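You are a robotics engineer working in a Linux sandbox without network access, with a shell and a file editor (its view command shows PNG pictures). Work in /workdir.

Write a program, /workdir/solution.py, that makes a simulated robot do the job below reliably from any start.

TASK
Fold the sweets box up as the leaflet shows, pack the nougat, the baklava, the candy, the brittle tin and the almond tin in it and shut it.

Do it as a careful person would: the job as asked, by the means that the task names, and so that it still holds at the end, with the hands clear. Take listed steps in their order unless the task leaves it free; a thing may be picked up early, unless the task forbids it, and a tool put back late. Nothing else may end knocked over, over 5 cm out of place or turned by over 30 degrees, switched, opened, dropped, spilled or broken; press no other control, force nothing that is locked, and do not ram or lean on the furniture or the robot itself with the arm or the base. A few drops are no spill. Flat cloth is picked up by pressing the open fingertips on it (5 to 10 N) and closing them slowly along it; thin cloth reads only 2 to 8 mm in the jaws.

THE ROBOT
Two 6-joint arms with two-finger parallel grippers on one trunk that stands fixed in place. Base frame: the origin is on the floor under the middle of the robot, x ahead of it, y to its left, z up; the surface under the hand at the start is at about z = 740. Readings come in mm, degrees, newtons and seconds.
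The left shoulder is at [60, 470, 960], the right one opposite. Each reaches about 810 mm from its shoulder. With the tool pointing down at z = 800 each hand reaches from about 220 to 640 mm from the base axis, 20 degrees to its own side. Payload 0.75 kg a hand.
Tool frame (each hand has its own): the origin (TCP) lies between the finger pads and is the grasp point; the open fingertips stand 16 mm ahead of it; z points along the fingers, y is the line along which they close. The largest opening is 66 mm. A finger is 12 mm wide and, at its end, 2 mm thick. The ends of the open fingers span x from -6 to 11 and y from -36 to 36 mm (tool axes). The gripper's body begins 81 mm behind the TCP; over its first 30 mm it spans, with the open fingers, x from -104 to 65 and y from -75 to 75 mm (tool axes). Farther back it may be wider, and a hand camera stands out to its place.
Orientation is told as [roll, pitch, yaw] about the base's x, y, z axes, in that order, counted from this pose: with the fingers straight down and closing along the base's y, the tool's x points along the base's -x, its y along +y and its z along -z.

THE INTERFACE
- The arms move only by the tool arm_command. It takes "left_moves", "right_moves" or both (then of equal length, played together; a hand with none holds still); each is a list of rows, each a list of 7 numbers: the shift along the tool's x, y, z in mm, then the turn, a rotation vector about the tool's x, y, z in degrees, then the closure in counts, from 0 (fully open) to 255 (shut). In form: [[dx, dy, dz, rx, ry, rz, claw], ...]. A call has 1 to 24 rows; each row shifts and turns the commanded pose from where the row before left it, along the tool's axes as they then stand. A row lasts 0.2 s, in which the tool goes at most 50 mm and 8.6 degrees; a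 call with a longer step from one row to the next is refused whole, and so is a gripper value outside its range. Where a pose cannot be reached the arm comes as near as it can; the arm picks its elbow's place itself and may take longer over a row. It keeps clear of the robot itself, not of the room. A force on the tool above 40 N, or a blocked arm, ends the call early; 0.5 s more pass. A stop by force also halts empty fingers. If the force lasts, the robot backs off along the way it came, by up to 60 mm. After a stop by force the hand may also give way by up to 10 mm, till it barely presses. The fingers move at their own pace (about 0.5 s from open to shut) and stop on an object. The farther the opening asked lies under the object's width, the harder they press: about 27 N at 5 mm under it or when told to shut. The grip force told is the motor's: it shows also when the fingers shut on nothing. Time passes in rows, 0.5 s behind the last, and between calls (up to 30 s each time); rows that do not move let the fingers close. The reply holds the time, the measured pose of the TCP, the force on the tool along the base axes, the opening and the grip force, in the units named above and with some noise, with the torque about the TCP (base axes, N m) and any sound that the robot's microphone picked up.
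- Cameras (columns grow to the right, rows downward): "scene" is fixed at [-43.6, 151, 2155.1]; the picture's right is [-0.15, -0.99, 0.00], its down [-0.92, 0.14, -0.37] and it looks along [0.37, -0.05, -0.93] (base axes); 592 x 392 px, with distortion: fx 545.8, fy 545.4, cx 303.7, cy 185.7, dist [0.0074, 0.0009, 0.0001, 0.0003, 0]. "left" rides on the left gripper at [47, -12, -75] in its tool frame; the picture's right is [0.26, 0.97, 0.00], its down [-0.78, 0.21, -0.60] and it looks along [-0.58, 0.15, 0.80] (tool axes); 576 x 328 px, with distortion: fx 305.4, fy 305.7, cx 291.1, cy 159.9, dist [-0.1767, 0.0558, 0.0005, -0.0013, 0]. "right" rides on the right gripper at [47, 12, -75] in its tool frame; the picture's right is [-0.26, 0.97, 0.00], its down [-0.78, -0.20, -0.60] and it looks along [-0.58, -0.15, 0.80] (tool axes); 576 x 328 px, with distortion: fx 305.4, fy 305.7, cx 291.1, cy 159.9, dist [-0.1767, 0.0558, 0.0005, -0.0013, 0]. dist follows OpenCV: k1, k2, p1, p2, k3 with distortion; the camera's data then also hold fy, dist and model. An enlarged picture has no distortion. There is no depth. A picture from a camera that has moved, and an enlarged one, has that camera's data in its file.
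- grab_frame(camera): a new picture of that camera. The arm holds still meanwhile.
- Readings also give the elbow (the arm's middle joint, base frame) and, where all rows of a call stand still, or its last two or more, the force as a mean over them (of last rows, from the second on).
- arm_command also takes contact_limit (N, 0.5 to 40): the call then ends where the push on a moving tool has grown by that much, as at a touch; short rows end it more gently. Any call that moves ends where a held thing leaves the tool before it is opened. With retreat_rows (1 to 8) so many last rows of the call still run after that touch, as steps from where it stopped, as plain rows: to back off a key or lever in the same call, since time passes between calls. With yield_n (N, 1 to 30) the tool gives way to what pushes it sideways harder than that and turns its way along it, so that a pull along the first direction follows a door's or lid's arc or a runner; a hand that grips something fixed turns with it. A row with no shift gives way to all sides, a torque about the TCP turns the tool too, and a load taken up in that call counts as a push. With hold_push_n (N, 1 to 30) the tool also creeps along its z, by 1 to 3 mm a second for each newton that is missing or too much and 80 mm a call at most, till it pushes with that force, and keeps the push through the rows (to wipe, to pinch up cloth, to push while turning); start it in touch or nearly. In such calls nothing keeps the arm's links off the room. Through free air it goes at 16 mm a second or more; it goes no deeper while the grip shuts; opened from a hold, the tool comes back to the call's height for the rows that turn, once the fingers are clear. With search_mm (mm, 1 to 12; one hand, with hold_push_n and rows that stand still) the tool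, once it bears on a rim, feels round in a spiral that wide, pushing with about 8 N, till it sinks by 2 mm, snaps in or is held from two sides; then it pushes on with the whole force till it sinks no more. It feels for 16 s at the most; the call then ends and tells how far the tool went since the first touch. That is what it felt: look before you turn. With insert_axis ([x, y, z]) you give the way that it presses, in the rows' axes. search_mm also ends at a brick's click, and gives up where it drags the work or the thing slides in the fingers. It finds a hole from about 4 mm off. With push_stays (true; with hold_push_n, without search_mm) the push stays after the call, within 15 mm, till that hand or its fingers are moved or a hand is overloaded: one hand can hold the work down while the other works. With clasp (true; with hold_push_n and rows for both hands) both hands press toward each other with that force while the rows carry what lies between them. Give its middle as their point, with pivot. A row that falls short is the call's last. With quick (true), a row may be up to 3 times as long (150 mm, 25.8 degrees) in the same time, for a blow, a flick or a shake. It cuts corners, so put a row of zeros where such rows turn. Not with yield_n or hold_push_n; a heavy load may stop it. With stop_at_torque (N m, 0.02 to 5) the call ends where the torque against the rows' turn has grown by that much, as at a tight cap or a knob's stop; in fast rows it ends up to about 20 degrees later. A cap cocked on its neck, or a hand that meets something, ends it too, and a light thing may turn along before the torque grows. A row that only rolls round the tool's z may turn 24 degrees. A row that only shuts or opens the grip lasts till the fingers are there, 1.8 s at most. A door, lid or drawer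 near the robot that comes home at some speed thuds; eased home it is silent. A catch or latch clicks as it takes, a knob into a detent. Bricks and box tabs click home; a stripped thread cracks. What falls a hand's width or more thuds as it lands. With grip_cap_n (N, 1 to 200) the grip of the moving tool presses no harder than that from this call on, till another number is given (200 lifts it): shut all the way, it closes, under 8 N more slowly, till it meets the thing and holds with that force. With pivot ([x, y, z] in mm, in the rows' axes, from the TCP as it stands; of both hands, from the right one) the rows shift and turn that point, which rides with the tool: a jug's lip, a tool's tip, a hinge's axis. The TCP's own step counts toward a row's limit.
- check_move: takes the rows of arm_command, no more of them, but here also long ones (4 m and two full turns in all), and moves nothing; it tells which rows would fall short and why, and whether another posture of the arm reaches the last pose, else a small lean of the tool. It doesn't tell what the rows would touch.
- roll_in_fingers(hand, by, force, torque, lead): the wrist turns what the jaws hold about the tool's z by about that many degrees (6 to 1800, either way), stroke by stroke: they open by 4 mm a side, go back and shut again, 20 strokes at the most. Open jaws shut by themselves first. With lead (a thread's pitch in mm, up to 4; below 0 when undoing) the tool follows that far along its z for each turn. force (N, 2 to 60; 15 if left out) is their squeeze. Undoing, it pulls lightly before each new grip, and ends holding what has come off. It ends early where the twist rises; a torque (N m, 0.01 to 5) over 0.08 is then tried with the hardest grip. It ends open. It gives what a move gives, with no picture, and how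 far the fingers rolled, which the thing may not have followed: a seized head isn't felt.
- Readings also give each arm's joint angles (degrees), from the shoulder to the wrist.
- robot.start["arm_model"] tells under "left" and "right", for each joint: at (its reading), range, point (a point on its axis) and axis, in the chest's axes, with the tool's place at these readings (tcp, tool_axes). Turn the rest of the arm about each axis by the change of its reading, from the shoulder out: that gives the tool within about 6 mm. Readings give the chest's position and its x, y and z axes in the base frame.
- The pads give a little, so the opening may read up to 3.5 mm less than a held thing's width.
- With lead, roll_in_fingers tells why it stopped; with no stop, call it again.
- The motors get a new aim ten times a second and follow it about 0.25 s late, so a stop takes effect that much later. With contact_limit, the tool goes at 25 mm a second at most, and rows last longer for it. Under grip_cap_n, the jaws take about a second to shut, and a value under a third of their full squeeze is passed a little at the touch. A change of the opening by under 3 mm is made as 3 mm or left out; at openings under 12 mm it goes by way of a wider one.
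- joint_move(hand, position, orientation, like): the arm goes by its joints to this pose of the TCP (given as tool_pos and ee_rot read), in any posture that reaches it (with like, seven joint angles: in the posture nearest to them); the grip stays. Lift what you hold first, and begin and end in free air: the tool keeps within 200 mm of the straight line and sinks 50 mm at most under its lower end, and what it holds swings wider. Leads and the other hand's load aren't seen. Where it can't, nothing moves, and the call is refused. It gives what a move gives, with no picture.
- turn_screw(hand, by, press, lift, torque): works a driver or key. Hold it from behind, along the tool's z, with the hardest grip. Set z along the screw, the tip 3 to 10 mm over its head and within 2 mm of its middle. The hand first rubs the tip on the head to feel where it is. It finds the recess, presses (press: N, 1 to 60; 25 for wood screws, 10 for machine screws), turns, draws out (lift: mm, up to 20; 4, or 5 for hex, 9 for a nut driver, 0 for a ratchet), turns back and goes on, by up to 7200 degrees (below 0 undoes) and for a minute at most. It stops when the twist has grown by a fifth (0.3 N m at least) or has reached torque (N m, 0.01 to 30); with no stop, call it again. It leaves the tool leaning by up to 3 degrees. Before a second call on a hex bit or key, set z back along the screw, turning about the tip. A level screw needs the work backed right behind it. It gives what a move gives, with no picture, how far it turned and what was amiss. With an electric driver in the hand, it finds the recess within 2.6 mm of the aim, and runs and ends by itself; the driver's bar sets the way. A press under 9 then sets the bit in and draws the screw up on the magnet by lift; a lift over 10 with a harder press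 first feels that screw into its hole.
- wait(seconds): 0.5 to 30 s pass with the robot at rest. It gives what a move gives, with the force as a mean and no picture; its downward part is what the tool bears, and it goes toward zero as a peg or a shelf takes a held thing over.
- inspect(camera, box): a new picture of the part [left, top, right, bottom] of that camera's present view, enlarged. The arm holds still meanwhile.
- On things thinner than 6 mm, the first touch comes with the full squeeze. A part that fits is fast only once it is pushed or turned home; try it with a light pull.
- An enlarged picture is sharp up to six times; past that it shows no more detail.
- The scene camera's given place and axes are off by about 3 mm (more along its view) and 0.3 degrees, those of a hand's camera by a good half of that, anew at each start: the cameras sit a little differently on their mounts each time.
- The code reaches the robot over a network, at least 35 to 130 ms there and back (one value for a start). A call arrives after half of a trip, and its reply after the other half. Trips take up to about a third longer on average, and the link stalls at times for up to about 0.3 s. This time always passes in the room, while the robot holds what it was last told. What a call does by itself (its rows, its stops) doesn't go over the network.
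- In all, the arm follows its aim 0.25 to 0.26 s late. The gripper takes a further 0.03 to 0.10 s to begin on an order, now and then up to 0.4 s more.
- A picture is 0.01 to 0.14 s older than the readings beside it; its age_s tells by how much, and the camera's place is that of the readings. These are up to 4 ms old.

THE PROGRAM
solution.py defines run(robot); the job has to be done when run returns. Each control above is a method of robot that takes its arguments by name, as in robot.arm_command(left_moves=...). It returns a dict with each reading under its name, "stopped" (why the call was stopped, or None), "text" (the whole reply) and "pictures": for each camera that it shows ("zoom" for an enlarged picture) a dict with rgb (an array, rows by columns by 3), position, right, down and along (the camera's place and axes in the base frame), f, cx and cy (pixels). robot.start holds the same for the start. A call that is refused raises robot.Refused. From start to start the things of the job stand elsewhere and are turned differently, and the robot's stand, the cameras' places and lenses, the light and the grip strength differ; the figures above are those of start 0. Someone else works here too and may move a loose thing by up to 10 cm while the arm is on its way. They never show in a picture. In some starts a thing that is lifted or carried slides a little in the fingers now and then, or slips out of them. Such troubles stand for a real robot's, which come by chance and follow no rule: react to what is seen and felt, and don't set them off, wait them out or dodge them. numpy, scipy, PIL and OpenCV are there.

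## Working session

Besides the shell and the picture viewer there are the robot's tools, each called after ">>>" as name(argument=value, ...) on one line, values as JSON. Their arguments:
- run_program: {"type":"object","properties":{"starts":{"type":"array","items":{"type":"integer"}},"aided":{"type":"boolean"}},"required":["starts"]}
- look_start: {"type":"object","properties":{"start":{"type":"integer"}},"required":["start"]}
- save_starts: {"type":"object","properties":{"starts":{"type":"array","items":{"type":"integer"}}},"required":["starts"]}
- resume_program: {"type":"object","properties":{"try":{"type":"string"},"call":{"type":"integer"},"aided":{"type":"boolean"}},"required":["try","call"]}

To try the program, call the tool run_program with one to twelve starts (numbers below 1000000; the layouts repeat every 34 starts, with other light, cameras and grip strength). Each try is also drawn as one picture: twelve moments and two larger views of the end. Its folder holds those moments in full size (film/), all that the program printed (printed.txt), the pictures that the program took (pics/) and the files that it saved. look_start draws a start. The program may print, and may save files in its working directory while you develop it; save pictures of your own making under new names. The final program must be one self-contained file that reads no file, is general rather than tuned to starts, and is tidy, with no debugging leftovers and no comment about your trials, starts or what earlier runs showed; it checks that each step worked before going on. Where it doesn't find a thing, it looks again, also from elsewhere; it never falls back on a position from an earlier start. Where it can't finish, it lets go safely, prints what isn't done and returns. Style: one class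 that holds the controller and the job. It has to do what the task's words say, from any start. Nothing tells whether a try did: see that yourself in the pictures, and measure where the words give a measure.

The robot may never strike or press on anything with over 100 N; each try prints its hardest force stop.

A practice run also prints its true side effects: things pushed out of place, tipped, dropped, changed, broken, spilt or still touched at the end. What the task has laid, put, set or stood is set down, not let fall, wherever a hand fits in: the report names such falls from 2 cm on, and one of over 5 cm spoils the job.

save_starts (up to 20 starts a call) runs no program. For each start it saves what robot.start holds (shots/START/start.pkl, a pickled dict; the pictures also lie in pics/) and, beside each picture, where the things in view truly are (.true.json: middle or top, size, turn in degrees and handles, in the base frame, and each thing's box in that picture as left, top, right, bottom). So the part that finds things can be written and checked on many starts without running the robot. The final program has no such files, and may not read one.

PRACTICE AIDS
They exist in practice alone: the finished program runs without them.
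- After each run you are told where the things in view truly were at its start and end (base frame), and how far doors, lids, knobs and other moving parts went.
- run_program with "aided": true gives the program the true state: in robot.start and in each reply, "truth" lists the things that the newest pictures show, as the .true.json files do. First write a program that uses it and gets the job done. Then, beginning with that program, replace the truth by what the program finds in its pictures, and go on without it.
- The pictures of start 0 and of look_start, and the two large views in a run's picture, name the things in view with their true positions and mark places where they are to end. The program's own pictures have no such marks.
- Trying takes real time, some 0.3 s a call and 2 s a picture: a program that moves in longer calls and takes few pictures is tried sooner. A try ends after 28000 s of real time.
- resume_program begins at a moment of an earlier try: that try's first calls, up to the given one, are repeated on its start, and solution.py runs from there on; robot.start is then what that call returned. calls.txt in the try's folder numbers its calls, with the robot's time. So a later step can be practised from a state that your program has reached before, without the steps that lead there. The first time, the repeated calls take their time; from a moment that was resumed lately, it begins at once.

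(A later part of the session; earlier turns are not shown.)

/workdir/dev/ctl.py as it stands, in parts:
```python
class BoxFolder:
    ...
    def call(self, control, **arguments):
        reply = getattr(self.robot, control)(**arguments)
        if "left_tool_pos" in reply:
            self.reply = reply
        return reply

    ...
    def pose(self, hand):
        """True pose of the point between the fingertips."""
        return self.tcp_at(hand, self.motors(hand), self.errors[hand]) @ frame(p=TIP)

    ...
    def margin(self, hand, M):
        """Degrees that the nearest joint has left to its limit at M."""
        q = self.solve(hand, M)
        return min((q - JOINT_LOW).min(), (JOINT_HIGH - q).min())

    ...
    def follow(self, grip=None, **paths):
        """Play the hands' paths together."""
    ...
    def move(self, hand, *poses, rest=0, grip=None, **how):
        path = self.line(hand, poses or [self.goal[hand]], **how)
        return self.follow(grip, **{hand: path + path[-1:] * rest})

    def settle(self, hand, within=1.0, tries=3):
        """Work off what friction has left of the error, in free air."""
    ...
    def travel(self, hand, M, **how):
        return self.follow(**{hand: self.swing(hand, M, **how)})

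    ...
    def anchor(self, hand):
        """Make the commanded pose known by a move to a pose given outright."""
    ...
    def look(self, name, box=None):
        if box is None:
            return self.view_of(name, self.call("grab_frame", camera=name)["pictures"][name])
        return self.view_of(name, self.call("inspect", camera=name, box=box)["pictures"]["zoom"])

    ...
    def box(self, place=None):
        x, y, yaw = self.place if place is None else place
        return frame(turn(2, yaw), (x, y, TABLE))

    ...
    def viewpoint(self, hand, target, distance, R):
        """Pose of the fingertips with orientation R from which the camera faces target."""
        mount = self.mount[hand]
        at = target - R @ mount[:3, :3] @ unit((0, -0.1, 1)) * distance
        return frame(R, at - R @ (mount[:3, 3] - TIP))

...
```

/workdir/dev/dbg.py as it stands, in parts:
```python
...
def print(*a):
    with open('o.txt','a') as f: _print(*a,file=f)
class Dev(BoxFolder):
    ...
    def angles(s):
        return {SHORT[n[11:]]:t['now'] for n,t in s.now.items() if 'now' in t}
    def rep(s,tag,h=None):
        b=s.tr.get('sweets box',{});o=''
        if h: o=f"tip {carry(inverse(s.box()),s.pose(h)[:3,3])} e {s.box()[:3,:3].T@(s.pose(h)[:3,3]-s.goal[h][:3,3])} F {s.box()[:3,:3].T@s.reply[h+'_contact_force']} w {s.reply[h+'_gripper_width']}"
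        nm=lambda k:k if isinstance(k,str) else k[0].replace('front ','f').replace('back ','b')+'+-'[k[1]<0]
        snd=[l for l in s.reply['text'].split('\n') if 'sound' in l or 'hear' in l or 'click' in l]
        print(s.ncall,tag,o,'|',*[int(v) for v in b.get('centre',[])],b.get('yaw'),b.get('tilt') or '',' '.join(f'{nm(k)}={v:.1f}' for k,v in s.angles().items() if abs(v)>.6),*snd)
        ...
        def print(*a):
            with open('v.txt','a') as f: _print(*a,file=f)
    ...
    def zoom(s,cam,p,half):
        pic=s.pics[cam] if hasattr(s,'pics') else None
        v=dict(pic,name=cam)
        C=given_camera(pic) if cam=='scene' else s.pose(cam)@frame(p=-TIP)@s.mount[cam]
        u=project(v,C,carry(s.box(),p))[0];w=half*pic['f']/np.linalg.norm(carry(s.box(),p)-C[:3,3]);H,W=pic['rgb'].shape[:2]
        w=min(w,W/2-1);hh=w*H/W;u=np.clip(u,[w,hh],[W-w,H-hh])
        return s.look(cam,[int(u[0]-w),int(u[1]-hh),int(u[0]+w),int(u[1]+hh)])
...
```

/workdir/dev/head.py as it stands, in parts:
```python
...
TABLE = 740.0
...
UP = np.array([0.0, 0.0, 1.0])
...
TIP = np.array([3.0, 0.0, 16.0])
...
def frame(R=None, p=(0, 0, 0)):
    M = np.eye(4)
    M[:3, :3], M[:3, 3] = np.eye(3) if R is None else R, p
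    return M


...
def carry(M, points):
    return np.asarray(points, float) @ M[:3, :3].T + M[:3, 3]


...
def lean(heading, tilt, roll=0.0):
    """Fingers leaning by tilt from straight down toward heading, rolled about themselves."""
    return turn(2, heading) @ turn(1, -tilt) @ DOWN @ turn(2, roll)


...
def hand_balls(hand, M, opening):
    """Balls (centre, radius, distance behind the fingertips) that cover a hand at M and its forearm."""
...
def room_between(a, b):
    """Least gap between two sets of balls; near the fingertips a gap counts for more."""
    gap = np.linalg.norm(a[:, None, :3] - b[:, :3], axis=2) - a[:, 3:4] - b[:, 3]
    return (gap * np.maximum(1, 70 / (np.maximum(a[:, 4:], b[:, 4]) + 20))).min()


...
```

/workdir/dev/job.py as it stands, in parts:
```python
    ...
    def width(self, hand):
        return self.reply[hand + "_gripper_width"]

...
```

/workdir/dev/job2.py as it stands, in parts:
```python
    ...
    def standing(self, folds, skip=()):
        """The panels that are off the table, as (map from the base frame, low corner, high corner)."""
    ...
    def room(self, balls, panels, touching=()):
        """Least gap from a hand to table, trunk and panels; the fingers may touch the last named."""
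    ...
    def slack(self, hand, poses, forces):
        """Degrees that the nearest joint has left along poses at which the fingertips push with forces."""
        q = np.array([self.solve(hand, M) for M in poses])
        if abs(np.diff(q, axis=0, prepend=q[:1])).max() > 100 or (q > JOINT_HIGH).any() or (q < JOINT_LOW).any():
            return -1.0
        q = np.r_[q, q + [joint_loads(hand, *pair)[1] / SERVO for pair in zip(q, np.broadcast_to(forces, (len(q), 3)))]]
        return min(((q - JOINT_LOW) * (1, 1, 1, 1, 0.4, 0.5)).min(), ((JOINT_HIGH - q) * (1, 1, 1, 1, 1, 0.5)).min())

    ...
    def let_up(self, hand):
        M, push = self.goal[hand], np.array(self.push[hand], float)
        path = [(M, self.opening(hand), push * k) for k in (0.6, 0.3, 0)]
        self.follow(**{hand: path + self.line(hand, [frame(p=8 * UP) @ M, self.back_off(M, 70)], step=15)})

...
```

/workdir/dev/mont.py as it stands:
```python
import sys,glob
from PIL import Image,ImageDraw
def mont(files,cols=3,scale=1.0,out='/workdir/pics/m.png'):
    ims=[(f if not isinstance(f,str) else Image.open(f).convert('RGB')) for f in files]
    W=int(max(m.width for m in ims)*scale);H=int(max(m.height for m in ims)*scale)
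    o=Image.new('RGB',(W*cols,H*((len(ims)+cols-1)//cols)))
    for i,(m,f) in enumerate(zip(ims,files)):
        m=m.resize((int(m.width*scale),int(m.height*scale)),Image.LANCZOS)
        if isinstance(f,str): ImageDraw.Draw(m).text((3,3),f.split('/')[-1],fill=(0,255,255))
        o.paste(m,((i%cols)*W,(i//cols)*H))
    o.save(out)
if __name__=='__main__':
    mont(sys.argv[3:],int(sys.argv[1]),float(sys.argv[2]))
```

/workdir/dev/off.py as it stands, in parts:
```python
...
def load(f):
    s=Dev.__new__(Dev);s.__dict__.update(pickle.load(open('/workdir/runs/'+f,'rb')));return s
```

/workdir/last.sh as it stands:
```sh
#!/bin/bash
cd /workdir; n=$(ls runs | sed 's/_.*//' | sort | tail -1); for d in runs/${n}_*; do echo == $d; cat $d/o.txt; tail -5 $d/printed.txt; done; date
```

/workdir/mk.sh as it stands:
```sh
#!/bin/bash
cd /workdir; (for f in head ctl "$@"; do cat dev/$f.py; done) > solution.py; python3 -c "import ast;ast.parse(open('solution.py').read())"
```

```bash
cd /workdir && grep -v "fear.=.*fear.=.*xx" runs/031_start11/v.txt | tail -28 | cut -c1-215 | sed 's/bear[+-]=[-0-9.]*//g'; python3 - <<'EOF'
import json
for t in json.load(open('/workdir/shots/11/pics/000_scene.true.json')): 
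    if 'wall' in t['name'] or 'inside' in t['name']: print(t)
EOF
```

```text
194 aim 118 got 118 off 3.2 gain 0.84 tip [ 45.  -57.2  15.8] e [ 1.5 -0.5  2.8] F [-3.7 -3.   1.4] w 9.4 | 398 -74 741 4.0  fear+=118.3 side+=82.6 side-=82.6 fear-=75.9 
195 aim 136 got 137 off 2.8 gain 0.80 tip [ 54.9 -45.4  15.2] e [ 2.1 -0.3  2.2] F [-4.5 -5.1  0. ] w 9.4 | 398 -74 741 4.0  fear+=136.7 side+=81.7 side-=82.6 fear-=75.9  
196 aim 139 got 142 off 3.2 gain 0.70 tip [ 57.5 -43.1  15.8] e [2.5 0.1 2.8] F [-4.6 -3.7  0.6] w 9.4 | 398 -74 741 4.0  fear+=140.6 side+=80.4 side-=82.6 fear-=75.9  
226 aim 26 got 25 off 0.8 gain 1.04 tip [  -0.4 -185.1   19.4] e [-0.4 -0.4 -1.1] F [ 2.  -2.  -2.3] w 0.0 | 399 -73 741 4.0  inner=20.7 rim=4.0 front=4.5 side+=80.0 side-=82.6 fear+=74.3 fear-=75.6 
227 aim 37 got 37 off 1.7 gain 1.04 tip [  -0.1 -175.5   37.8] e [-0.1  1.  -1.4] F [-0.9 -2.8 -2.5] w 0.0 | 399 -73 741 4.0  inner=27.0 rim=7.9 front=11.1 side+=80.0 side-=82.6 fear+=74.3 fear-=75.6 
228 aim 49 got 49 off 1.1 gain 1.04 tip [  -0.1 -160.    58.1] e [-0.1  1.1  0.3] F [-1.1 -2.7 -2. ] w 0.0 | 399 -73 741 4.0  inner=30.3 rim=10.0 front=23.0 side+=80.0 side-=82.6 fear+=74.3 fear-=75.6 
229 aim 61 got 62 off 0.6 gain 1.00 tip [   0.  -143.4   72.8] e [0.  1.1 0.4] F [-1.6 -3.3 -2.4] w 0.0 | 399 -73 741 4.0  inner=31.0 rim=10.4 front=35.6 side+=80.0 side-=82.5 fear+=74.3 fear-=75.7 
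230 aim 74 got 75 off 0.8 gain 0.96 tip [   0.1 -126.4   83.4] e [0.1 1.5 0. ] F [-0.3 -1.6 -3.1] w 1.9 | 399 -73 741 4.0  inner=28.2 rim=9.2 front=51.4 side+=77.7 side-=79.3 fear+=77.8 fear-=79.0 
231 aim 87 got 88 off 0.8 gain 0.92 tip [   0.6 -110.    88.6] e [0.6 1.4 0.1] F [-3.3 -3.8  1.1] w 9.9 | 399 -73 741 4.0  inner=27.0 rim=8.5 front=65.0 side+=77.5 side-=78.2 fear+=82.5 fear-=82.8 
232 aim 100 got 101 off 1.1 gain 0.88 tip [ -0.8 -91.1  88.5] e [-0.8  2.4 -0.4] F [-3.4 -3.5  1.6] w 17.8 | 399 -73 741 4.0  inner=26.9 rim=8.3 front=78.6 side+=77.5 fear+=86.5 fear-=86.6 side-=78.1 
233 aim 113 got 118 off 2.7 gain 0.68 tip [ -1.1 -78.6  86. ] e [-1.1  4.7  1. ] F [-3.3 -4.   1.2] w 26.7 | 399 -73 741 4.0  inner=25.7 rim=7.4 front=88.8 fear+=89.3 fear-=89.3 side+=77.5 side-=78.1 
234 aim 130 got 134 off 6.0 gain 0.52 tip [ -1.4 -69.6  77.9] e [-1.4  6.3  2.1] F [-2.4 -2.6  3.9] w 37.4 | 399 -73 741 4.0  inner=33.8 rim=11.5 front=90.9 fear-=92.2 fear+=92.3 side+=77.5 side-=78.1 
235 aim 146 got 146 off 6.5 gain 0.52 tip [ -1.  -66.4  67.2] e [-1.   5.4  3.2] F [-4.4 -4.3  8.9] w 47.5 | 399 -73 741 4.0  inner=40.0 rim=14.4 front=93.2 fear+=104.3 fear-=105.1 side+=77.4 side-=78.0 
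236 aim 158 got 157 off 4.4 gain 0.56 tip [  0.3 -65.4  57.6] e [0.3 3.8 2.4] F [-2.4 -4.6  8.3] w 51.2 | 399 -73 741 4.0  rim=14.2 inner=51.4 front=93.6 fear+=107.4 fear-=108.4 side+=77.3 side-=77.7 
237 aim 169 got 167 off 1.1 gain 0.64 tip [  0.9 -66.   50. ] e [0.9 0.2 1.6] F [-3.7 -5.8  9.7] w 49.1 | 399 -73 741 4.0  rim=13.5 inner=62.8 front=94.4 fear+=112.7 fear-=113.7 side+=77.1 side-=77.3 
238 aim 179 got 175 off 1.8 gain 0.80 tip [  1.9 -66.1  44.2] e [ 1.9 -0.2  2.9] F [-5.9 -9.6 14.4] w 49.1 | 399 -73 741 4.0  rim=13.2 inner=71.3 front=95.2 fear+=118.8 fear-=119.1 side+=76.9 side-=76.9 
239 aim 181 got 175 off 1.9 gain 1.06 tip [  1.9 -66.   44. ] e [ 1.9 -0.1  4.2] F [-7.3 -9.6 15.6] w 49.1 | 399 -73 741 4.0  rim=13.4 inner=71.5 front=95.3 fear+=119.1 fear-=119.3 side+=77.1 side-=77.0 
240 aim 181 got 176 off 2.0 gain 1.27 tip [  2.  -65.9  43.8] e [ 2.  -0.1  4. ] F [ -6.1 -10.5  16.8] w 49.1 | 399 -73 741 4.0  rim=13.8 inner=71.5 front=95.2 fear+=119.3 fear-=119.5 side+=77.2 side-=77.2 
241 aim 181 got 176 off 2.0 gain 1.49 tip [  2.  -65.9  43.7] e [ 2.  -0.1  3.9] F [ -5.2 -10.7  17.1] w 49.1 | 399 -73 741 4.0  rim=14.0 inner=71.6 front=95.2 fear+=119.5 fear-=119.6 side+=77.4 side-=77.3 
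242 aim 181 got 176 off 1.8 gain 1.70 tip [  1.8 -65.5  43.7] e [1.8 0.3 3.9] F [ -6.1 -12.8  19.7] w 49.1 | 399 -73 741 4.0  rim=14.1 inner=71.8 front=95.2 fear+=119.7 fear-=119.9 side+=77.6 side-=77.5 
243 aim 181 got 176 off 1.8 gain 1.92 tip [  1.8 -65.6  43.5] e [1.8 0.2 3.7] F [ -4.8 -11.9  18.5] w 49.1 | 399 -73 741 4.0  rim=14.3 inner=72.0 front=95.1 fear+=119.9 fear-=120.0 side+=77.7 side-=77.7 
244 aim 181 got 176 off 1.8 gain 2.14 tip [  1.8 -65.4  43.2] e [1.8 0.4 3.4] F [ -6.9 -14.1  21. ] w 49.1 | 399 -73 741 4.0  rim=14.4 inner=72.3 front=95.1 fear+=120.1 fear-=120.2 side+=77.9 side-=77.8 
245 aim 181 got 177 off 1.8 gain 2.31 tip [  1.9 -65.6  42.8] e [1.9 0.2 3. ] F [ -6.7 -15.   21. ] w 49.1 | 399 -73 741 4.0  rim=14.7 inner=72.4 front=95.0 fear+=120.3 fear-=120.4 side+=78.1 side-=78.0 
246 aim 181 got 177 off 1.8 gain 2.49 tip [  1.9 -65.5  42.7] e [1.9 0.3 2.9] F [ -4.  -16.3  22.1] w 49.1 | 399 -73 741 4.0  rim=14.9 inner=72.4 front=95.0 fear+=120.5 fear-=120.6 side+=78.3 side-=78.2 
247 aim 181 got 177 off 1.8 gain 2.66 tip [  1.9 -65.5  42.5] e [1.9 0.3 2.7] F [ -5.5 -16.9  23.2] w 49.1 | 399 -73 741 4.0  rim=15.1 inner=72.6 front=94.9 fear+=120.7 fear-=120.8 side+=78.5 side-=78.4 
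248 aim 181 got 178 off 1.9 gain 2.80 tip [  1.9 -65.4  42.3] e [1.9 0.4 2.5] F [ -3.9 -15.6  23.2] w 49.4 | 399 -72 741 4.0  rim=15.5 inner=72.6 front=94.9 fear+=121.0 fear-=121.0 side+=78.7 side-=78.6 
249 aim 181 got 178 off 2.0 gain 2.94 tip [  2.  -65.3  42.4] e [2.  0.5 2.6] F [ -4.5 -18.2  24.4] w 49.1 | 399 -72 741 4.0  rim=15.9 inner=72.5 front=94.8 fear+=121.2 fear-=121.2 side+=78.9 side-=78.8 
250 aim 181 got 178 off 1.9 gain 3.07 tip [  2.  -65.4  42.2] e [2.  0.4 2.4] F [ -4.1 -15.3  22.7] w 49.1 | 399 -72 741 4.0  rim=16.4 inner=72.5 front=94.7 fear+=121.4 fear-=121.4 side+=79.1 side-=79.0 Traceback (most recent call last):
  File "<stdin>", line 3, in <module>
TypeError: string indices must be integers, not 'str'
```

```bash
cd /workdir && python3 dev/mont.py 2 1 runs/031_start11/pics/307_zoom.png runs/033_start11/pics/*zoom.png; ls runs/033_start11/pics runs/033_start11/film; ls runs/003_start0/pics | head -40
```

```text
runs/033_start11/film:
00_212s.png
01_223s.png
02_235s.png
03_248s.png
04_263s.png
05_277s.png
06_308s.png
07_325s.png
08_342s.png
09_362s.png
10_381s.png
11_384s.png

runs/033_start11/pics:
322_zoom.json
322_zoom.png
000_left.json
000_left.png
000_right.json
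000_right.png
000_scene.json
000_scene.png
001_zoom.json
001_zoom.png
002_zoom.json
002_zoom.png
003_zoom.json
003_zoom.png
```

View /workdir/pics/m.png

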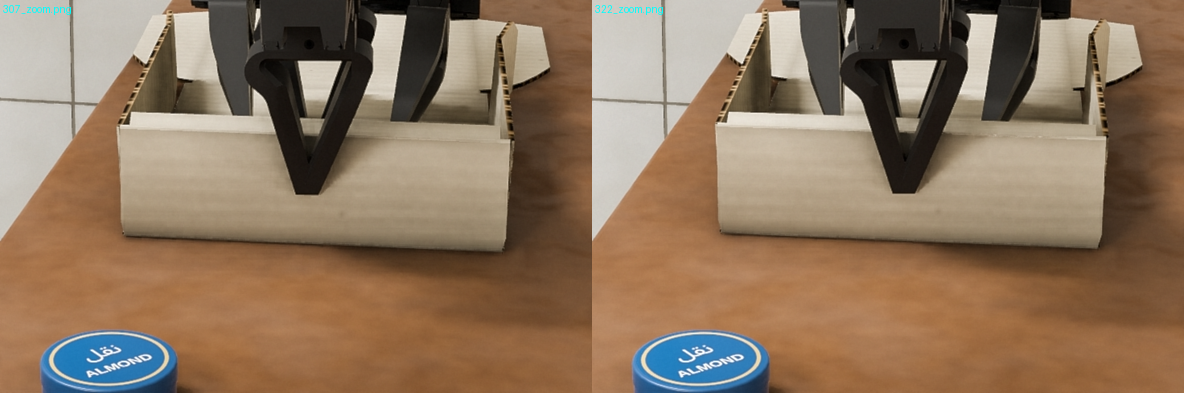

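```bash
cd /workdir && cat > dev/e1.py <<'EOF'
STATE='031_start11/roll.pkl'
def exp(s):
    s.ncall=262
    s.place=np.array([403.,-60.,3.3]);s.folds.update(s.angles())
    s.let_up('left')
    s.call('arm_command',right_moves=[[0,0,0,0,0,0,225]]*3)
    s.rep('start','right')
    rb=hand_balls('right',s.pose('right'),10);panels=s.standing(s.folds,['front','rim','inner'])
    best=[]
    for x in (-65,-50,-35,35,50,65):
        for heading in range(0,360,15):
            for tilt in (15,25,35,45,55):
                for roll in (0,90,180,270):
                    M=frame(lean(heading,tilt,roll),carry(s.box(),(x,-79.5,57)))
                    sl=s.slack('left',[M],(0,0,-30))
                    if sl>2:
                        b=hand_balls('left',M,0)
                        best.append((min(sl*2,room_between(b,rb),s.room(b,panels),12)-tilt/5,x,heading,tilt,roll,M))
    b=max(best,key=lambda o:o[0]);print(b[:5]);M=b[5]
    s.travel('left',M@frame(p=(0,0,-70)),opening=0,floor=TABLE+90)
    s.move('left',frame(p=5*UP)@M,step=10);s.settle('left');s.rep('at','left')
    for f in (3,8,13,18,23,28,33):
        s.follow(left=[(frame(p=-2*UP)@M,0,(0,0,-f))]*2);s.rep(f'press {f}','left')
    s.zoom('scene',(0,-84,30),130)
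    s.call('arm_command',right_moves=[[0,0,0,0,0,0,255]]*3)
    s.rep('shut','right')
    s.let_up('left')
    s.call('arm_command',right_moves=[[0,0,0,0,0,0,130]]*3)
    s.rep('open','right')
    print(s.reply['text'])
EOF
./mk.sh job job2 dbg e1
```

```text
(no output)
```

>>> resume_program(try="031_start11", call=262, aided=true)

```text
start 11: the program ran to its end; ended at 394 s after 18 calls; force stops 0; side effects: gift box roll is still touched; gift box inner is still touched; picture: runs/034_start11/film.png
truly, at the start (base frame, mm): sweets box middle [406.0, 5.0, 741.0], turned 2.0 degrees; nougat middle [379.0, 410.0, 750.0], turned -50.0 degrees; sweets box inside top [406.0, 7.0, 743.0], turned 2.0 degrees; baklava middle [578.0, 377.0, 750.0], turned 137.0 degrees; candy middle [650.0, 348.0, 750.0], turned -89.0 degrees; brittle tin middle [679.0, -324.0, 750.0], turned 46.0 degrees; almond tin middle [353.0, -310.0, 750.0], turned 44.0 degrees; sweets box left front ear middle [301.0, -109.0, 741.0], turned to -0.0 degrees (shut 90.0, open 0.0); sweets box front wall middle [410.0, -104.0, 741.0], turned to -0.0 degrees (shut 90.0, open 0.0); sweets box left side middle [297.0, 1.0, 741.0], turned to 0.0 degrees (shut 90.0, open 0.0); sweets box wall top middle [411.0, -132.0, 741.0], turned to -0.0 degrees (shut 90.0, open 0.0); sweets box inner wall middle [412.0, -160.0, 741.0], turned to -0.0 degrees (shut 90.0, open 0.0); sweets box right front ear middle [519.0, -101.0, 741.0], turned to -0.0 degrees (shut 90.0, open 0.0); sweets box left back ear middle [293.0, 110.0, 741.0], turned to 0.0 degrees (shut 90.0, open 0.0); sweets box right side middle [515.0, 9.0, 741.0], turned to 0.0 degrees (shut 90.0, open 0.0); sweets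 box back wall middle [402.0, 114.0, 741.0], turned to -0.0 degrees (shut 90.0, open 0.0)
truly, at the end (base frame, mm): sweets box middle [387.0, -44.0, 741.0], turned 3.0 degrees; nougat middle [379.0, 410.0, 750.0], turned -50.0 degrees; sweets box inside top [387.0, -43.0, 743.0], turned 3.0 degrees; baklava middle [578.0, 377.0, 750.0], turned 137.0 degrees; candy middle [650.0, 348.0, 750.0], turned -89.0 degrees; brittle tin middle [679.0, -324.0, 750.0], turned 46.0 degrees; almond tin middle [353.0, -310.0, 750.0], turned 44.0 degrees; sweets box inner wall middle [391.0, -114.0, 773.0], turned to 107.0 degrees (shut 90.0, open 0.0); sweets box wall top middle [392.0, -126.0, 794.0], turned to 51.3 degrees (shut 90.0, open 0.0); sweets box front wall middle [392.0, -129.0, 767.0], turned to 89.7 degrees (shut 90.0, open 0.0); sweets box left side middle [302.0, -49.0, 767.0], turned to 87.4 degrees (shut 90.0, open 0.0); sweets box right side middle [472.0, -40.0, 767.0], turned to 87.9 degrees (shut 90.0, open 0.0); sweets box left back ear middle [294.0, 60.0, 766.0], turned to -6.0 degrees (shut 90.0, open 0.0); sweets box back wall middle [382.0, 65.0, 741.0], turned to 0.0 degrees (shut 90.0, open 0.0); sweets box right back ear middle [473.0, 68.0, 766.0], turned to -12.3 degrees (shut 90.0, open 0.0); sweets box lid middle [377.0, 169.0, 742.0], turned to -0.0 degrees (shut 90.0, open 0.0)
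truly, parts that move: sweets box left front ear turns from 90 (shut) to 0 (open) degrees: -0 at the start, -0 to -0 on the way, -0 at the end; sweets box front wall turns from 90 (shut) to 0 (open) degrees: -0 at the start, -0 to 90.6 on the way, 89.7 at the end; sweets box left side turns from 90 (shut) to 0 (open) degrees: 0 at the start, 0 to 88 on the way, 87.4 at the end; sweets box wall top turns from 90 (shut) to 0 (open) degrees: -0 at the start, -0 to 59.8 on the way, 51.3 at the end; sweets box inner wall turns from 90 (shut) to 0 (open) degrees: -0 at the start, -0 to 122.5 on the way, 107 at the end; sweets box right front ear turns from 90 (shut) to 0 (open) degrees: -0 at the start, -0 to -0 on the way, -0 at the end; sweets box left back ear turns from 90 (shut) to 0 (open) degrees: 0 at the start, -6 to 0 on the way, -6 at the end; sweets box right side turns from 90 (shut) to 0 (open) degrees: 0 at the start, 0 to 88 on the way, 87.9 at the end
```

```bash
cd /workdir && ./last.sh | cut -c1-260
```

```text
== runs/034_start11
264 start tip [ -1.7 -81.7  24.7] e [  2.7  -4.2 -15.1] F [ 1.6 -0.6  5. ] w 8.0 | 402 -59 743 3.0 1 inner=120.7 rim=58.7 front=90.5 side+=87.8 side-=87.8 back=-1.2 bear+=-12.3 bear-=-6.0
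(3.0, -65, 330, 45, 90)
269 at tip [-58.2 -91.1  98.2] e [  6.8 -11.6  36.2] F [ 0.1 -1.2  2.1] w 0.0 | 401 -59 743 3.0 1 inner=120.3 rim=59.1 front=90.5 side+=87.9 side-=87.9 back=-1.2 bear-=-6.0 bear+=-12.3
270 press 3 tip [-62.3 -89.2  79.3] e [ 2.7 -9.7 24.3] F [-0.9  4.6  1.6] w 0.0 | 401 -59 743 3.0 1 inner=120.3 rim=59.1 front=90.5 side-=87.9 side+=87.9 back=-1.2 bear-=-6.0 bear+=-12.3
271 press 8 tip [-62.5 -85.4  73.8] e [ 2.5 -5.9 18.8] F [-0.6  0.9  0.9] w 0.0 | 401 -59 743 3.0 1 inner=120.2 rim=59.2 front=90.5 side-=87.9 side+=87.9 back=-1.2 bear-=-6.0 bear+=-12.3
272 press 13 tip [-64.8 -79.6  58.2] e [ 0.2 -0.1  3.2] F [-0.2  1.3  2.5] w 0.0 | 401 -59 743 3.0 1 inner=120.2 rim=59.2 front=90.5 side-=87.9 side+=87.9 bear-=-6.0 back=-1.2 bear+=-12.3
273 press 18 tip [-64.8 -79.6  57.8] e [ 0.2 -0.1  2.8] F [-1.1  1.8  7.3] w 0.0 | 401 -59 743 3.0 1 inner=120.2 rim=59.2 front=90.5 side-=87.9 side+=87.9 bear-=-6.0 back=-1.2 bear+=-12.3
274 press 23 tip [-64.9 -79.6  57.8] e [ 0.1 -0.1  2.8] F [-1.1  3.4 13.7] w 0.0 | 401 -59 743 4.0 1 inner=120.1 rim=59.3 front=90.5 side-=87.9 side+=87.9 bear-=-6.0 back=-1.2 bear+=-12.3
275 press 28 tip [-65.  -79.7  57.4] e [ 0.  -0.2  2.4] F [-0.1 -2.8 17.2] w 0.0 | 400 -59 743 4.0 1 inner=119.9 rim=59.5 front=90.5 side-=88.0 side+=88.0 bear-=-6.0 back=-1.3 bear+=-12.3
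276 press 33 tip [-65.1 -79.9  57.6] e [-0.1 -0.4  2.6] F [-1.1 -0.8 22.6] w 0.0 | 400 -59 743 4.0 1 inner=119.8 rim=59.7 front=90.5 side-=88.0 side+=88.0 bear-=-6.0 back=-1.3 bear+=-12.3
278 shut tip [ -2.4 -81.   24.4] e [  2.   -3.5 -15.4] F [ 2.5 -1.2  3.6] w 8.0 | 400 -59 743 4.0 1 inner=119.7 rim=59.8 front=90.5 side-=88.0 side+=88.0 bear-=-6.0 back=-1.2 bear+=-12.3
stopped: stopped in row 9 (left hand): the arm was blocked; the commanded pose is now the measured one
280 open tip [-15.1 -66.1  24.4] e [-10.6  11.4 -15.4] F [0.2 1.7 1.2] w 32.3 | 387 -44 741 3.0  inner=107.0 rim=51.3 front=89.7 side-=87.4 side+=87.9 bear-=-6.0 bear+=-12.3
clock: 394.4
left_tool_pos: [324.1, -119.8, 806.8]
left_ee_rot: [41.5, 3.0, -119.6]
left_contact_force: [0.4, -0.5, -0.7]
left_mean force: [0.25, -0.14, -0.5]
left_torque: [0.05, -0.01, -0.02]
left_gripper_width: 0.0
left_finger_force: 26.0
left_joint angles: [74.7, 54.8, 0.0, 60.5, -45.5, 44.2, -18.2]
left_elbow: [134.1, 200.0, 1084.0]
right_tool_pos: [392.6, -124.4, 782.6]
right_ee_rot: [4.2, 0.3, 1.2]
right_contact_force: [0.1, 1.7, 1.2]
right_mean force: [-0.2, 1.37, 1.21]
right_torque: [-0.01, 0.08, 0.0]
right_gripper_width: 32.3
right_finger_force: 1.0
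right_joint angles: [44.7, 37.5, 0.0, 89.3, 4.2, 50.6, 40.9]
right_elbow: [223.0, -308.0, 1162.0]
right joints allow a turn about the tool's z of: [130.0, -210.0]
chest position: [-0.1, -0.0, 960.1]
chest axes: [[1.0, 0.0, 0.0], [0.0, 1.0, 0.0], [0.0, 0.0, 1.0]]
stops so far: 1
MARK end call 280 t 394.4
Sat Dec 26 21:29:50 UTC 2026
```

```bash
cd /workdir && python3 - <<'EOF'
t=open('dev/e1.py').read()
t=t.replace("[[0,0,0,0,0,0,225]]*3)","[[0,0,0,0,0,0,255]]*3,grip_cap_n=5)")
t=t.replace("s.travel('left',M@frame(p=(0,0,-70)),opening=0,floor=TABLE+90)\n    s.move('left',frame(p=5*UP)@M,step=10)","s.travel('left',frame(p=15*UP)@M@frame(p=(0,0,-110)),opening=0,floor=TABLE+90)\n    s.move('left',frame(p=15*UP)@M@frame(p=(0,0,-30)),frame(p=5*UP)@M,step=10)")
t=t.replace("s.rep(f'press {f}','left')","s.rep(f'press {f} w {s.width(\"right\")} g {s.reply[\"right_finger_force\"]}','left')")
t=t.replace("""    s.call('arm_command',right_moves=[[0,0,0,0,0,0,255]]*3)
    s.rep('shut','right')
    s.let_up('left')""","""    s.call('arm_command',right_moves=[[0,0,0,0,0,0,200]]*3)
    s.rep('wider','right')
    s.call('arm_command',right_moves=[[0,0,0,0,0,0,255]]*6)
    s.rep('shut','right')
    s.move('left',frame(p=6*UP)@M,frame(p=6*UP)@M@frame(p=(0,0,-60)),step=6)
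    s.rep('off','right')""").replace("    print(s.reply['text'])\n","")
open('dev/e1.py','w').write(t)
EOF
./mk.sh job job2 dbg e1
```

```text
(no output)
```

>>> resume_program(try="031_start11", call=262, aided=true)

```text
start 11: the program ran to its end; ended at 399 s after 19 calls; force stops 0; side effects: gift box inner is still touched; picture: runs/035_start11/film.png
truly, at the start (base frame, mm): sweets box middle [406.0, 5.0, 741.0], turned 2.0 degrees; nougat middle [379.0, 410.0, 750.0], turned -50.0 degrees; sweets box inside top [406.0, 7.0, 743.0], turned 2.0 degrees; baklava middle [578.0, 377.0, 750.0], turned 137.0 degrees; candy middle [650.0, 348.0, 750.0], turned -89.0 degrees; brittle tin middle [679.0, -324.0, 750.0], turned 46.0 degrees; almond tin middle [353.0, -310.0, 750.0], turned 44.0 degrees; sweets box left front ear middle [301.0, -109.0, 741.0], turned to -0.0 degrees (shut 90.0, open 0.0); sweets box front wall middle [410.0, -104.0, 741.0], turned to -0.0 degrees (shut 90.0, open 0.0); sweets box left side middle [297.0, 1.0, 741.0], turned to 0.0 degrees (shut 90.0, open 0.0); sweets box wall top middle [411.0, -132.0, 741.0], turned to -0.0 degrees (shut 90.0, open 0.0); sweets box inner wall middle [412.0, -160.0, 741.0], turned to -0.0 degrees (shut 90.0, open 0.0); sweets box right front ear middle [519.0, -101.0, 741.0], turned to -0.0 degrees (shut 90.0, open 0.0); sweets box left back ear middle [293.0, 110.0, 741.0], turned to 0.0 degrees (shut 90.0, open 0.0); sweets box right side middle [515.0, 9.0, 741.0], turned to 0.0 degrees (shut 90.0, open 0.0); sweets box back wall middle [402.0, 114.0, 741.0], turned to -0.0 degrees (shut 90.0, open 0.0)
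truly, at the end (base frame, mm): sweets box middle [400.0, -61.0, 742.0], turned 3.0 degrees; nougat middle [379.0, 410.0, 750.0], turned -50.0 degrees; sweets box inside top [400.0, -59.0, 743.0], turned 3.0 degrees; baklava middle [578.0, 377.0, 750.0], turned 137.0 degrees; candy middle [650.0, 348.0, 750.0], turned -89.0 degrees; brittle tin middle [679.0, -324.0, 750.0], turned 46.0 degrees; almond tin middle [353.0, -310.0, 750.0], turned 44.0 degrees; sweets box inner wall middle [404.0, -128.0, 775.0], turned to 96.9 degrees (shut 90.0, open 0.0); sweets box front wall middle [405.0, -146.0, 767.0], turned to 87.5 degrees (shut 90.0, open 0.0); sweets box wall top middle [405.0, -144.0, 794.0], turned to 53.5 degrees (shut 90.0, open 0.0); sweets box left side middle [315.0, -66.0, 767.0], turned to 88.1 degrees (shut 90.0, open 0.0); sweets box right side middle [485.0, -55.0, 767.0], turned to 88.3 degrees (shut 90.0, open 0.0); sweets box back wall middle [394.0, 49.0, 742.0], turned to -0.0 degrees (shut 90.0, open 0.0); sweets box left back ear middle [306.0, 43.0, 766.0], turned to -6.0 degrees (shut 90.0, open 0.0); sweets box right back ear middle [484.0, 53.0, 766.0], turned to -12.3 degrees (shut 90.0, open 0.0); sweets box lid middle [387.0, 152.0, 741.0], turned to 0.0 degrees (shut 90.0, open 0.0)
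truly, parts that move: sweets box left front ear turns from 90 (shut) to 0 (open) degrees: -0 at the start, -0 to -0 on the way, -0 at the end; sweets box front wall turns from 90 (shut) to 0 (open) degrees: -0 at the start, -0 to 90.6 on the way, 87.5 at the end; sweets box left side turns from 90 (shut) to 0 (open) degrees: 0 at the start, 0 to 88.5 on the way, 88.1 at the end; sweets box wall top turns from 90 (shut) to 0 (open) degrees: -0 at the start, -0 to 72.8 on the way, 53.5 at the end; sweets box inner wall turns from 90 (shut) to 0 (open) degrees: -0 at the start, -0 to 122.5 on the way, 96.9 at the end; sweets box right front ear turns from 90 (shut) to 0 (open) degrees: -0 at the start, -0 to -0 on the way, -0 at the end; sweets box left back ear turns from 90 (shut) to 0 (open) degrees: 0 at the start, -6 to 0 on the way, -6 at the end; sweets box right side turns from 90 (shut) to 0 (open) degrees: 0 at the start, 0 to 88.5 on the way, 88.3 at the end
```

```bash
cd /workdir && ./last.sh | sed 's/bear[+-]=[-0-9.]*//g' | cut -c1-260
```

```text
== runs/035_start11
264 start tip [ -2.5 -80.6  24.5] e [  1.9  -3.1 -15.4] F [ 3.1 -0.9  7.8] w 9.0 | 401 -59 742 3.0  inner=119.8 rim=58.6 front=90.5 side+=87.8 side-=87.8  
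(np.float64(2.92320472642999), -65, 330, 45, 90)
269 at tip [-57.6 -91.7  97.7] e [  7.4 -12.2  35.7] F [ 0.1 -0.1  1.2] w 0.0 | 401 -59 742 3.0  inner=119.5 rim=59.3 front=90.5 side+=87.9 side-=87.9  
270 press 3 w 9.0 g 6.8 tip [-61.6 -92.7  82. ] e [  3.4 -13.2  27. ] F [-0.5  1.8  1.2] w 0.0 | 401 -59 742 3.0  inner=119.5 rim=59.4 front=90.5 side-=87.9 side+=87.9  
271 press 8 w 9.0 g 6.6 tip [-63.  -87.   73.1] e [ 2.  -7.5 18.1] F [-0.9  1.7  1.4] w 0.0 | 401 -59 742 3.0  inner=119.5 rim=59.4 front=90.5 side-=87.9 side+=87.9  
272 press 13 w 8.8 g 7.1 tip [-64.9 -81.3  58.4] e [ 0.1 -1.8  3.4] F [-1.1  3.2  1.6] w 0.0 | 401 -59 742 3.0  inner=119.5 rim=59.4 front=90.5 side-=87.9 side+=87.9  
273 press 18 w 8.8 g 6.1 tip [-64.9 -81.1  58. ] e [ 0.1 -1.6  3. ] F [-1.   2.   7.2] w 0.0 | 401 -59 742 3.0  inner=119.4 front=90.5 rim=59.7 side-=87.9 side+=87.9  
274 press 23 w 8.8 g 6.1 tip [-65.1 -81.3  57.6] e [-0.1 -1.8  2.6] F [-2.7  2.4 12.1] w 0.0 | 401 -59 742 3.0  inner=119.0 front=90.5 rim=60.5 side-=88.0 side+=88.0  
275 press 28 w 8.8 g 5.8 tip [-65.2 -81.4  57.5] e [-0.2 -1.9  2.5] F [-0.6  0.  17.3] w 0.0 | 401 -59 742 3.0  inner=118.6 front=90.5 rim=60.9 side-=88.0 side+=88.0  
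276 press 33 w 8.8 g 6.0 tip [-65.2 -81.4  57.3] e [-0.2 -1.9  2.3] F [-0.4 -1.4 21.8] w 0.0 | 401 -59 742 3.0  inner=117.1 front=90.4 rim=62.6 side-=88.0 side+=88.0  
278 wider tip [ -5.3 -78.7  23.9] e [ -0.9  -1.2 -15.9] F [0.  0.8 1.4] w 14.3 | 401 -59 742 3.0  inner=98.2 rim=72.7 front=89.8 side-=88.5 side+=88.5  
279 shut tip [ -5.3 -78.7  23.8] e [ -0.9  -1.2 -16. ] F [ 2.4 -0.1  4.7] w 13.7 | 401 -59 742 3.0  inner=98.2 rim=72.8 front=89.8 side-=88.5 side+=88.5  
280 off tip [ -5.5 -78.6  23.6] e [ -1.1  -1.1 -16.2] F [ 1.9 -0.1  3.8] w 10.3 | 400 -57 741 3.0  inner=110.8 front=89.9 rim=66.6 side-=88.2 side+=88.4  
281 open tip [ -7.1 -76.9  23.5] e [ -2.7   0.6 -16.3] F [1.4 1.6 1.6] w 32.3 | 400 -61 742 3.0  inner=96.9 front=87.5 rim=53.5 side-=88.1 side+=88.3  
MARK end call 281 t 398.5
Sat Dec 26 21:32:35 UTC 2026
```

```bash
cd /workdir && cat > dev/e1.py <<'EOF'
STATE='031_start11/roll.pkl'
def exp(s):
    s.ncall=262
    s.let_up('left')
    s.call('arm_command',right_moves=[[0,0,0,0,0,0,200]]*3)
    s.rep('start','right')
    s.place=np.array([*s.tr['sweets box']['centre'][:2],3.3]);s.folds.update(s.angles())
    M=frame(lean(330,45,90),carry(s.box(),(-65,-77,57)))
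    s.travel('left',frame(p=15*UP)@M@frame(p=(0,0,-110)),opening=0,floor=TABLE+90)
    s.anchor('left')
    s.move('left',frame(p=15*UP)@M@frame(p=(0,0,-30)),frame(p=5*UP)@M,step=10);s.settle('left');s.rep('at','left')
    for f in (3,10,17,24,30):
        s.follow(left=[(frame(p=-2*UP)@M,0,(0,0,-f))]*2);s.rep(f'press {f} w {s.width("right")} g {s.reply["right_finger_force"]}','left')
    s.zoom('scene',(0,-84,30),130)
    s.call('arm_command',right_moves=[[0,0,0,0,0,0,255]]*6)
    s.rep('shut','right')
    s.call('wait',seconds=2)
    s.rep('wait','left')
    s.move('left',frame(p=6*UP)@M,frame(p=6*UP)@M@frame(p=(0,0,-60)),step=6)
    s.rep('off','right')
    s.call('arm_command',right_moves=[[0,0,0,0,0,0,130]]*3)
    s.rep('open','right')
EOF
./mk.sh job job2 dbg e1
```

```text
(no output)
```

>>> resume_program(try="031_start11", call=262, aided=true)

```text
start 11: the program ran to its end; ended at 399 s after 18 calls; force stops 0; side effects: gift box inner is still touched; picture: runs/036_start11/film.png
truly, at the start (base frame, mm): sweets box middle [406.0, 5.0, 741.0], turned 2.0 degrees; nougat middle [379.0, 410.0, 750.0], turned -50.0 degrees; sweets box inside top [406.0, 7.0, 743.0], turned 2.0 degrees; baklava middle [578.0, 377.0, 750.0], turned 137.0 degrees; candy middle [650.0, 348.0, 750.0], turned -89.0 degrees; brittle tin middle [679.0, -324.0, 750.0], turned 46.0 degrees; almond tin middle [353.0, -310.0, 750.0], turned 44.0 degrees; sweets box left front ear middle [301.0, -109.0, 741.0], turned to -0.0 degrees (shut 90.0, open 0.0); sweets box front wall middle [410.0, -104.0, 741.0], turned to -0.0 degrees (shut 90.0, open 0.0); sweets box left side middle [297.0, 1.0, 741.0], turned to 0.0 degrees (shut 90.0, open 0.0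); sweets box wall top middle [411.0, -132.0, 741.0], turned to -0.0 degrees (shut 90.0, open 0.0); sweets box inner wall middle [412.0, -160.0, 741.0], turned to -0.0 degrees (shut 90.0, open 0.0); sweets box right front ear middle [519.0, -101.0, 741.0], turned to -0.0 degrees (shut 90.0, open 0.0); sweets box left back ear middle [293.0, 110.0, 741.0], turned to 0.0 degrees (shut 90.0, open 0.0); sweets box right side middle [515.0, 9.0, 741.0], turned to 0.0 degrees (shut 90.0, open 0.0); sweets box back wall middle [402.0, 114.0, 741.0], turned to -0.0 degrees (shut 90.0, open 0.0)
truly, at the end (base frame, mm): sweets box middle [394.0, -59.0, 741.0], turned 3.0 degrees; nougat middle [379.0, 410.0, 750.0], turned -50.0 degrees; sweets box inside top [394.0, -57.0, 743.0], turned 3.0 degrees; baklava middle [578.0, 377.0, 750.0], turned 137.0 degrees; candy middle [650.0, 348.0, 750.0], turned -89.0 degrees; brittle tin middle [679.0, -324.0, 750.0], turned 46.0 degrees; almond tin middle [353.0, -310.0, 750.0], turned 44.0 degrees; sweets box inner wall middle [398.0, -127.0, 774.0], turned to 97.4 degrees (shut 90.0, open 0.0); sweets box front wall middle [399.0, -144.0, 767.0], turned to 87.6 degrees (shut 90.0, open 0.0); sweets box wall top middle [399.0, -142.0, 794.0], turned to 54.0 degrees (shut 90.0, open 0.0); sweets box left side middle [309.0, -64.0, 767.0], turned to 88.2 degrees (shut 90.0, open 0.0); sweets box right side middle [478.0, -54.0, 767.0], turned to 88.3 degrees (shut 90.0, open 0.0); sweets box left back ear middle [300.0, 44.0, 766.0], turned to -6.0 degrees (shut 90.0, open 0.0); sweets box back wall middle [387.0, 50.0, 741.0], turned to 0.0 degrees (shut 90.0, open 0.0); sweets box right back ear middle [478.0, 54.0, 766.0], turned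 to -12.3 degrees (shut 90.0, open 0.0); sweets box left lid wing middle [282.0, 151.0, 742.0], turned to 0.0 degrees (shut 90.0, open 0.0)
truly, parts that move: sweets box left front ear turns from 90 (shut) to 0 (open) degrees: -0 at the start, -0 to -0 on the way, -0 at the end; sweets box front wall turns from 90 (shut) to 0 (open) degrees: -0 at the start, -0 to 90.6 on the way, 87.6 at the end; sweets box left side turns from 90 (shut) to 0 (open) degrees: 0 at the start, 0 to 88.4 on the way, 88.2 at the end; sweets box wall top turns from 90 (shut) to 0 (open) degrees: -0 at the start, -0 to 70.8 on the way, 54 at the end; sweets box inner wall turns from 90 (shut) to 0 (open) degrees: -0 at the start, -0 to 122.5 on the way, 97.4 at the end; sweets box right front ear turns from 90 (shut) to 0 (open) degrees: -0 at the start, -0 to -0 on the way, -0 at the end; sweets box left back ear turns from 90 (shut) to 0 (open) degrees: 0 at the start, -6 to 0 on the way, -6 at the end; sweets box right side turns from 90 (shut) to 0 (open) degrees: 0 at the start, 0 to 88.4 on the way, 88.3 at the end
```

```bash
cd /workdir && ./last.sh | sed 's/bear[+-]=[-0-9.]*//g' | cut -c1-260
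```

```text
== runs/036_start11
264 start tip [ -0.8 -66.8  23.6] e [ -0.8  -1.  -16.2] F [ 2.5 -0.2  4.8] w 13.4 | 398 -59 741 3.0  inner=120.9 front=90.3 rim=49.3 side+=87.8 side-=87.7  
270 at tip [-64.4 -76.7  62.3] e [0.6 0.3 0.3] F [ 0.1  0.9 -1.5] w 0.0 | 398 -59 741 3.0  inner=120.9 front=90.4 rim=49.5 side-=87.7 side+=87.8  
271 press 3 w 13.4 g 2.6 tip [-64.8 -78.5  58.9] e [ 0.2 -1.5  3.9] F [-2.6  5.9  6.7] w 0.0 | 398 -59 742 3.0  inner=120.6 front=90.3 rim=49.7 side-=87.7 side+=87.8  back=-0.7 
272 press 10 w 13.4 g 3.3 tip [-64.9 -78.6  58.5] e [ 0.1 -1.6  3.5] F [-0.4 -1.9  9.9] w 0.0 | 398 -59 742 3.0 1 inner=120.2 front=90.2 rim=50.3 side-=87.8 side+=87.8  back=-0.9 
273 press 17 w 13.2 g 1.8 tip [-65.  -77.8  57.6] e [-0.  -0.8  2.6] F [ 1.  -3.7 17. ] w 0.0 | 398 -59 742 3.0  inner=115.3 front=90.0 rim=56.4 side-=87.7 side+=87.8  
274 press 24 w 12.8 g 1.4 tip [-65.  -76.5  56.3] e [-0.   0.5  1.3] F [ 0.3 -1.6 21.4] w 0.0 | 398 -59 742 4.0  inner=103.9 front=90.5 rim=69.4 side-=88.3 side+=88.3  
275 press 30 w 12.8 g 1.4 tip [-64.9 -77.1  56. ] e [ 0.1 -0.1  1. ] F [ 0.1 -2.4 30.5] w 0.0 | 398 -59 742 3.0  inner=102.6 front=89.8 rim=70.8 side-=88.4 side+=88.4  
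277 shut tip [ -1.  -81.7  22.7] e [ -1.5  -2.9 -17.1] F [ 1.  -1.6  3.4] w 8.4 | 398 -58 742 4.0  inner=109.7 front=90.0 rim=70.3 side-=88.4 side+=88.4  
278 wait tip [-65. -77.  56.] e [-0. -0.  1.] F [ 0.2 -1.1 29. ] w 0.0 | 398 -58 742 4.0  inner=109.3 front=90.0 rim=70.8 side-=88.4 side+=88.4  
279 off tip [ -5.3 -76.2  22.7] e [ -5.8   2.6 -17.1] F [0.4 0.6 2.9] w 8.4 | 394 -53 742 3.0  inner=110.2 front=90.0 rim=69.8 side-=88.3 side+=88.4  
280 open tip [ -5.3 -76.7  22.6] e [ -5.8   2.1 -17.2] F [-0.7  0.8  1.8] w 32.3 | 394 -59 741 3.0  inner=97.4 front=87.6 rim=54.0 side-=88.2 side+=88.3  
MARK end call 280 t 399.2
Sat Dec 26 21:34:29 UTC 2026
```

```bash
cd /workdir && cat > dev/e1.py <<'EOF'
STATE='036_start11/end.pkl'
def exp(s):
    s.ncall=279
    s.anchor('left')
    s.place=np.array([394,-53,3.3]);s.folds.update(s.angles())
    s.move('left',frame(p=(0,40,60))@s.goal['left'])
    best=[]
    for heading in range(240,330,10):
        for tilt in (10,20,30,40,50):
            for roll in (0,180):
                R=lean(heading,tilt,roll);M=s.viewpoint('left',carry(s.box(),(-46,-76,3)),150,R)
                C=M@frame(p=-TIP)@s.mount['left'];d=s.box()[:3,:3].T@C[:3,2]
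                if s.margin('left',M)>5 and M[2,3]>TABLE+30:
                    r=min(room_between(hand_balls('left',M,66),hand_balls('right',s.pose('right'),8)),s.room(hand_balls('left',M,66),s.standing(s.folds)))
                    if r>15: best.append((-d[1],heading,tilt,roll,M))
    b=max(best,key=lambda o:o[0]);print(b[:4])
    s.travel('left',b[4],opening=66,floor=TABLE+120)
    s.look('left')
    s.zoom('left',(-46,-76,3),40)
    s.rep('x','right')
EOF
./mk.sh job job2 dbg e1
```

```text
(no output)
```

>>> resume_program(try="036_start11", call=279, aided=true)

```text
start 11: the program ran to its end; ended at 400 s after 2 calls; force stops 0; side effects: gift box front is still touched; gift box inner is still touched; picture: runs/037_start11/film.png
truly, at the start (base frame, mm): sweets box middle [406.0, 5.0, 741.0], turned 2.0 degrees; nougat middle [379.0, 410.0, 750.0], turned -50.0 degrees; sweets box inside top [406.0, 7.0, 743.0], turned 2.0 degrees; baklava middle [578.0, 377.0, 750.0], turned 137.0 degrees; candy middle [650.0, 348.0, 750.0], turned -89.0 degrees; brittle tin middle [679.0, -324.0, 750.0], turned 46.0 degrees; almond tin middle [353.0, -310.0, 750.0], turned 44.0 degrees; sweets box left front ear middle [301.0, -109.0, 741.0], turned to -0.0 degrees (shut 90.0, open 0.0); sweets box front wall middle [410.0, -104.0, 741.0], turned to -0.0 degrees (shut 90.0, open 0.0); sweets box left side middle [297.0, 1.0, 741.0], turned to 0.0 degrees (shut 90.0, open 0.0); sweets box wall top middle [411.0, -132.0, 741.0], turned to -0.0 degrees (shut 90.0, open 0.0); sweets box inner wall middle [412.0, -160.0, 741.0], turned to -0.0 degrees (shut 90.0, open 0.0); sweets box right front ear middle [519.0, -101.0, 741.0],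 turned to -0.0 degrees (shut 90.0, open 0.0); sweets box left back ear middle [293.0, 110.0, 741.0], turned to 0.0 degrees (shut 90.0, open 0.0); sweets box right side middle [515.0, 9.0, 741.0], turned to 0.0 degrees (shut 90.0, open 0.0); sweets box back wall middle [402.0, 114.0, 741.0], turned to -0.0 degrees (shut 90.0, open 0.0)
truly, at the end (base frame, mm): sweets box middle [393.0, -53.0, 742.0], turned 3.0 degrees; nougat middle [379.0, 410.0, 750.0], turned -50.0 degrees; sweets box inside top [393.0, -51.0, 743.0], turned 3.0 degrees; baklava middle [578.0, 377.0, 750.0], turned 137.0 degrees; candy middle [650.0, 348.0, 750.0], turned -89.0 degrees; brittle tin middle [679.0, -324.0, 750.0], turned 46.0 degrees; almond tin middle [353.0, -310.0, 750.0], turned 44.0 degrees; sweets box inner wall middle [398.0, -131.0, 769.0], turned to 110.2 degrees (shut 90.0, open 0.0); sweets box front wall middle [399.0, -137.0, 767.0], turned to 90.0 degrees (shut 90.0, open 0.0); sweets box wall top middle [398.0, -134.0, 793.0], turned to 69.8 degrees (shut 90.0, open 0.0); sweets box right side middle [478.0, -48.0, 767.0], turned to 88.4 degrees (shut 90.0, open 0.0); sweets box left side middle [309.0, -58.0, 767.0], turned to 88.3 degrees (shut 90.0, open 0.0); sweets box left back ear middle [299.0, 50.0, 767.0], turned to -6.0 degrees (shut 90.0, open 0.0); sweets box back wall middle [387.0, 56.0, 742.0], turned to -0.3 degrees (shut 90.0, open 0.0); sweets box right back ear middle [477.0, 60.0, 767.0], turned to -12.3 degrees (shut 90.0, open 0.0); sweets box left lid wing middle [282.0, 157.0, 742.0], turned to 0.0 degrees (shut 90.0, open 0.0)
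truly, parts that move: sweets box left front ear turns from 90 (shut) to 0 (open) degrees: -0 at the start, -0 to -0 on the way, -0 at the end; sweets box front wall turns from 90 (shut) to 0 (open) degrees: -0 at the start, -0 to 90.6 on the way, 90 at the end; sweets box left side turns from 90 (shut) to 0 (open) degrees: 0 at the start, 0 to 88.4 on the way, 88.3 at the end; sweets box wall top turns from 90 (shut) to 0 (open) degrees: -0 at the start, -0 to 70.8 on the way, 69.8 at the end; sweets box inner wall turns from 90 (shut) to 0 (open) degrees: -0 at the start, -0 to 122.5 on the way, 110.2 at the end; sweets box right front ear turns from 90 (shut) to 0 (open) degrees: -0 at the start, -0 to -0 on the way, -0 at the end; sweets box left back ear turns from 90 (shut) to 0 (open) degrees: 0 at the start, -6 to 0 on the way, -6 at the end; sweets box right side turns from 90 (shut) to 0 (open) degrees: 0 at the start, 0 to 88.4 on the way, 88.4 at the end
```

```bash
cd /workdir && ./last.sh | sed 's/bear[+-]=[-0-9.]*//g' | cut -c1-260; python3 dev/mont.py 2 1.3 runs/037_start11/pics/*.png
```

```text
== runs/037_start11
Traceback (most recent call last):
  File "solution.py", line 962, in run
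    try: exp(s)
         ~~~^^^
  File "solution.py", line 1004, in exp
    b=max(best,key=lambda o:o[0]);print(b[:4])
ValueError: max() iterable argument is empty

MARK end call 281 t 400.0
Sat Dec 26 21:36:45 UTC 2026Traceback (most recent call last):
  File "/workdir/dev/mont.py", line 13, in <module>
    mont(sys.argv[3:],int(sys.argv[1]),float(sys.argv[2]))
    ~~~~^^^^^^^^^^^^^^^^^^^^^^^^^^^^^^^^^^^^^^^^^^^^^^^^^^
  File "/workdir/dev/mont.py", line 4, in mont
    ims=[(f if not isinstance(f,str) else Image.open(f).convert('RGB')) for f in files]
                                          ~~~~~~~~~~^^^
    fp = builtins.open(filename, "rb")
FileNotFoundError: [Errno 2] No such file or directory: 'runs/037_start11/pics/*.png'
```

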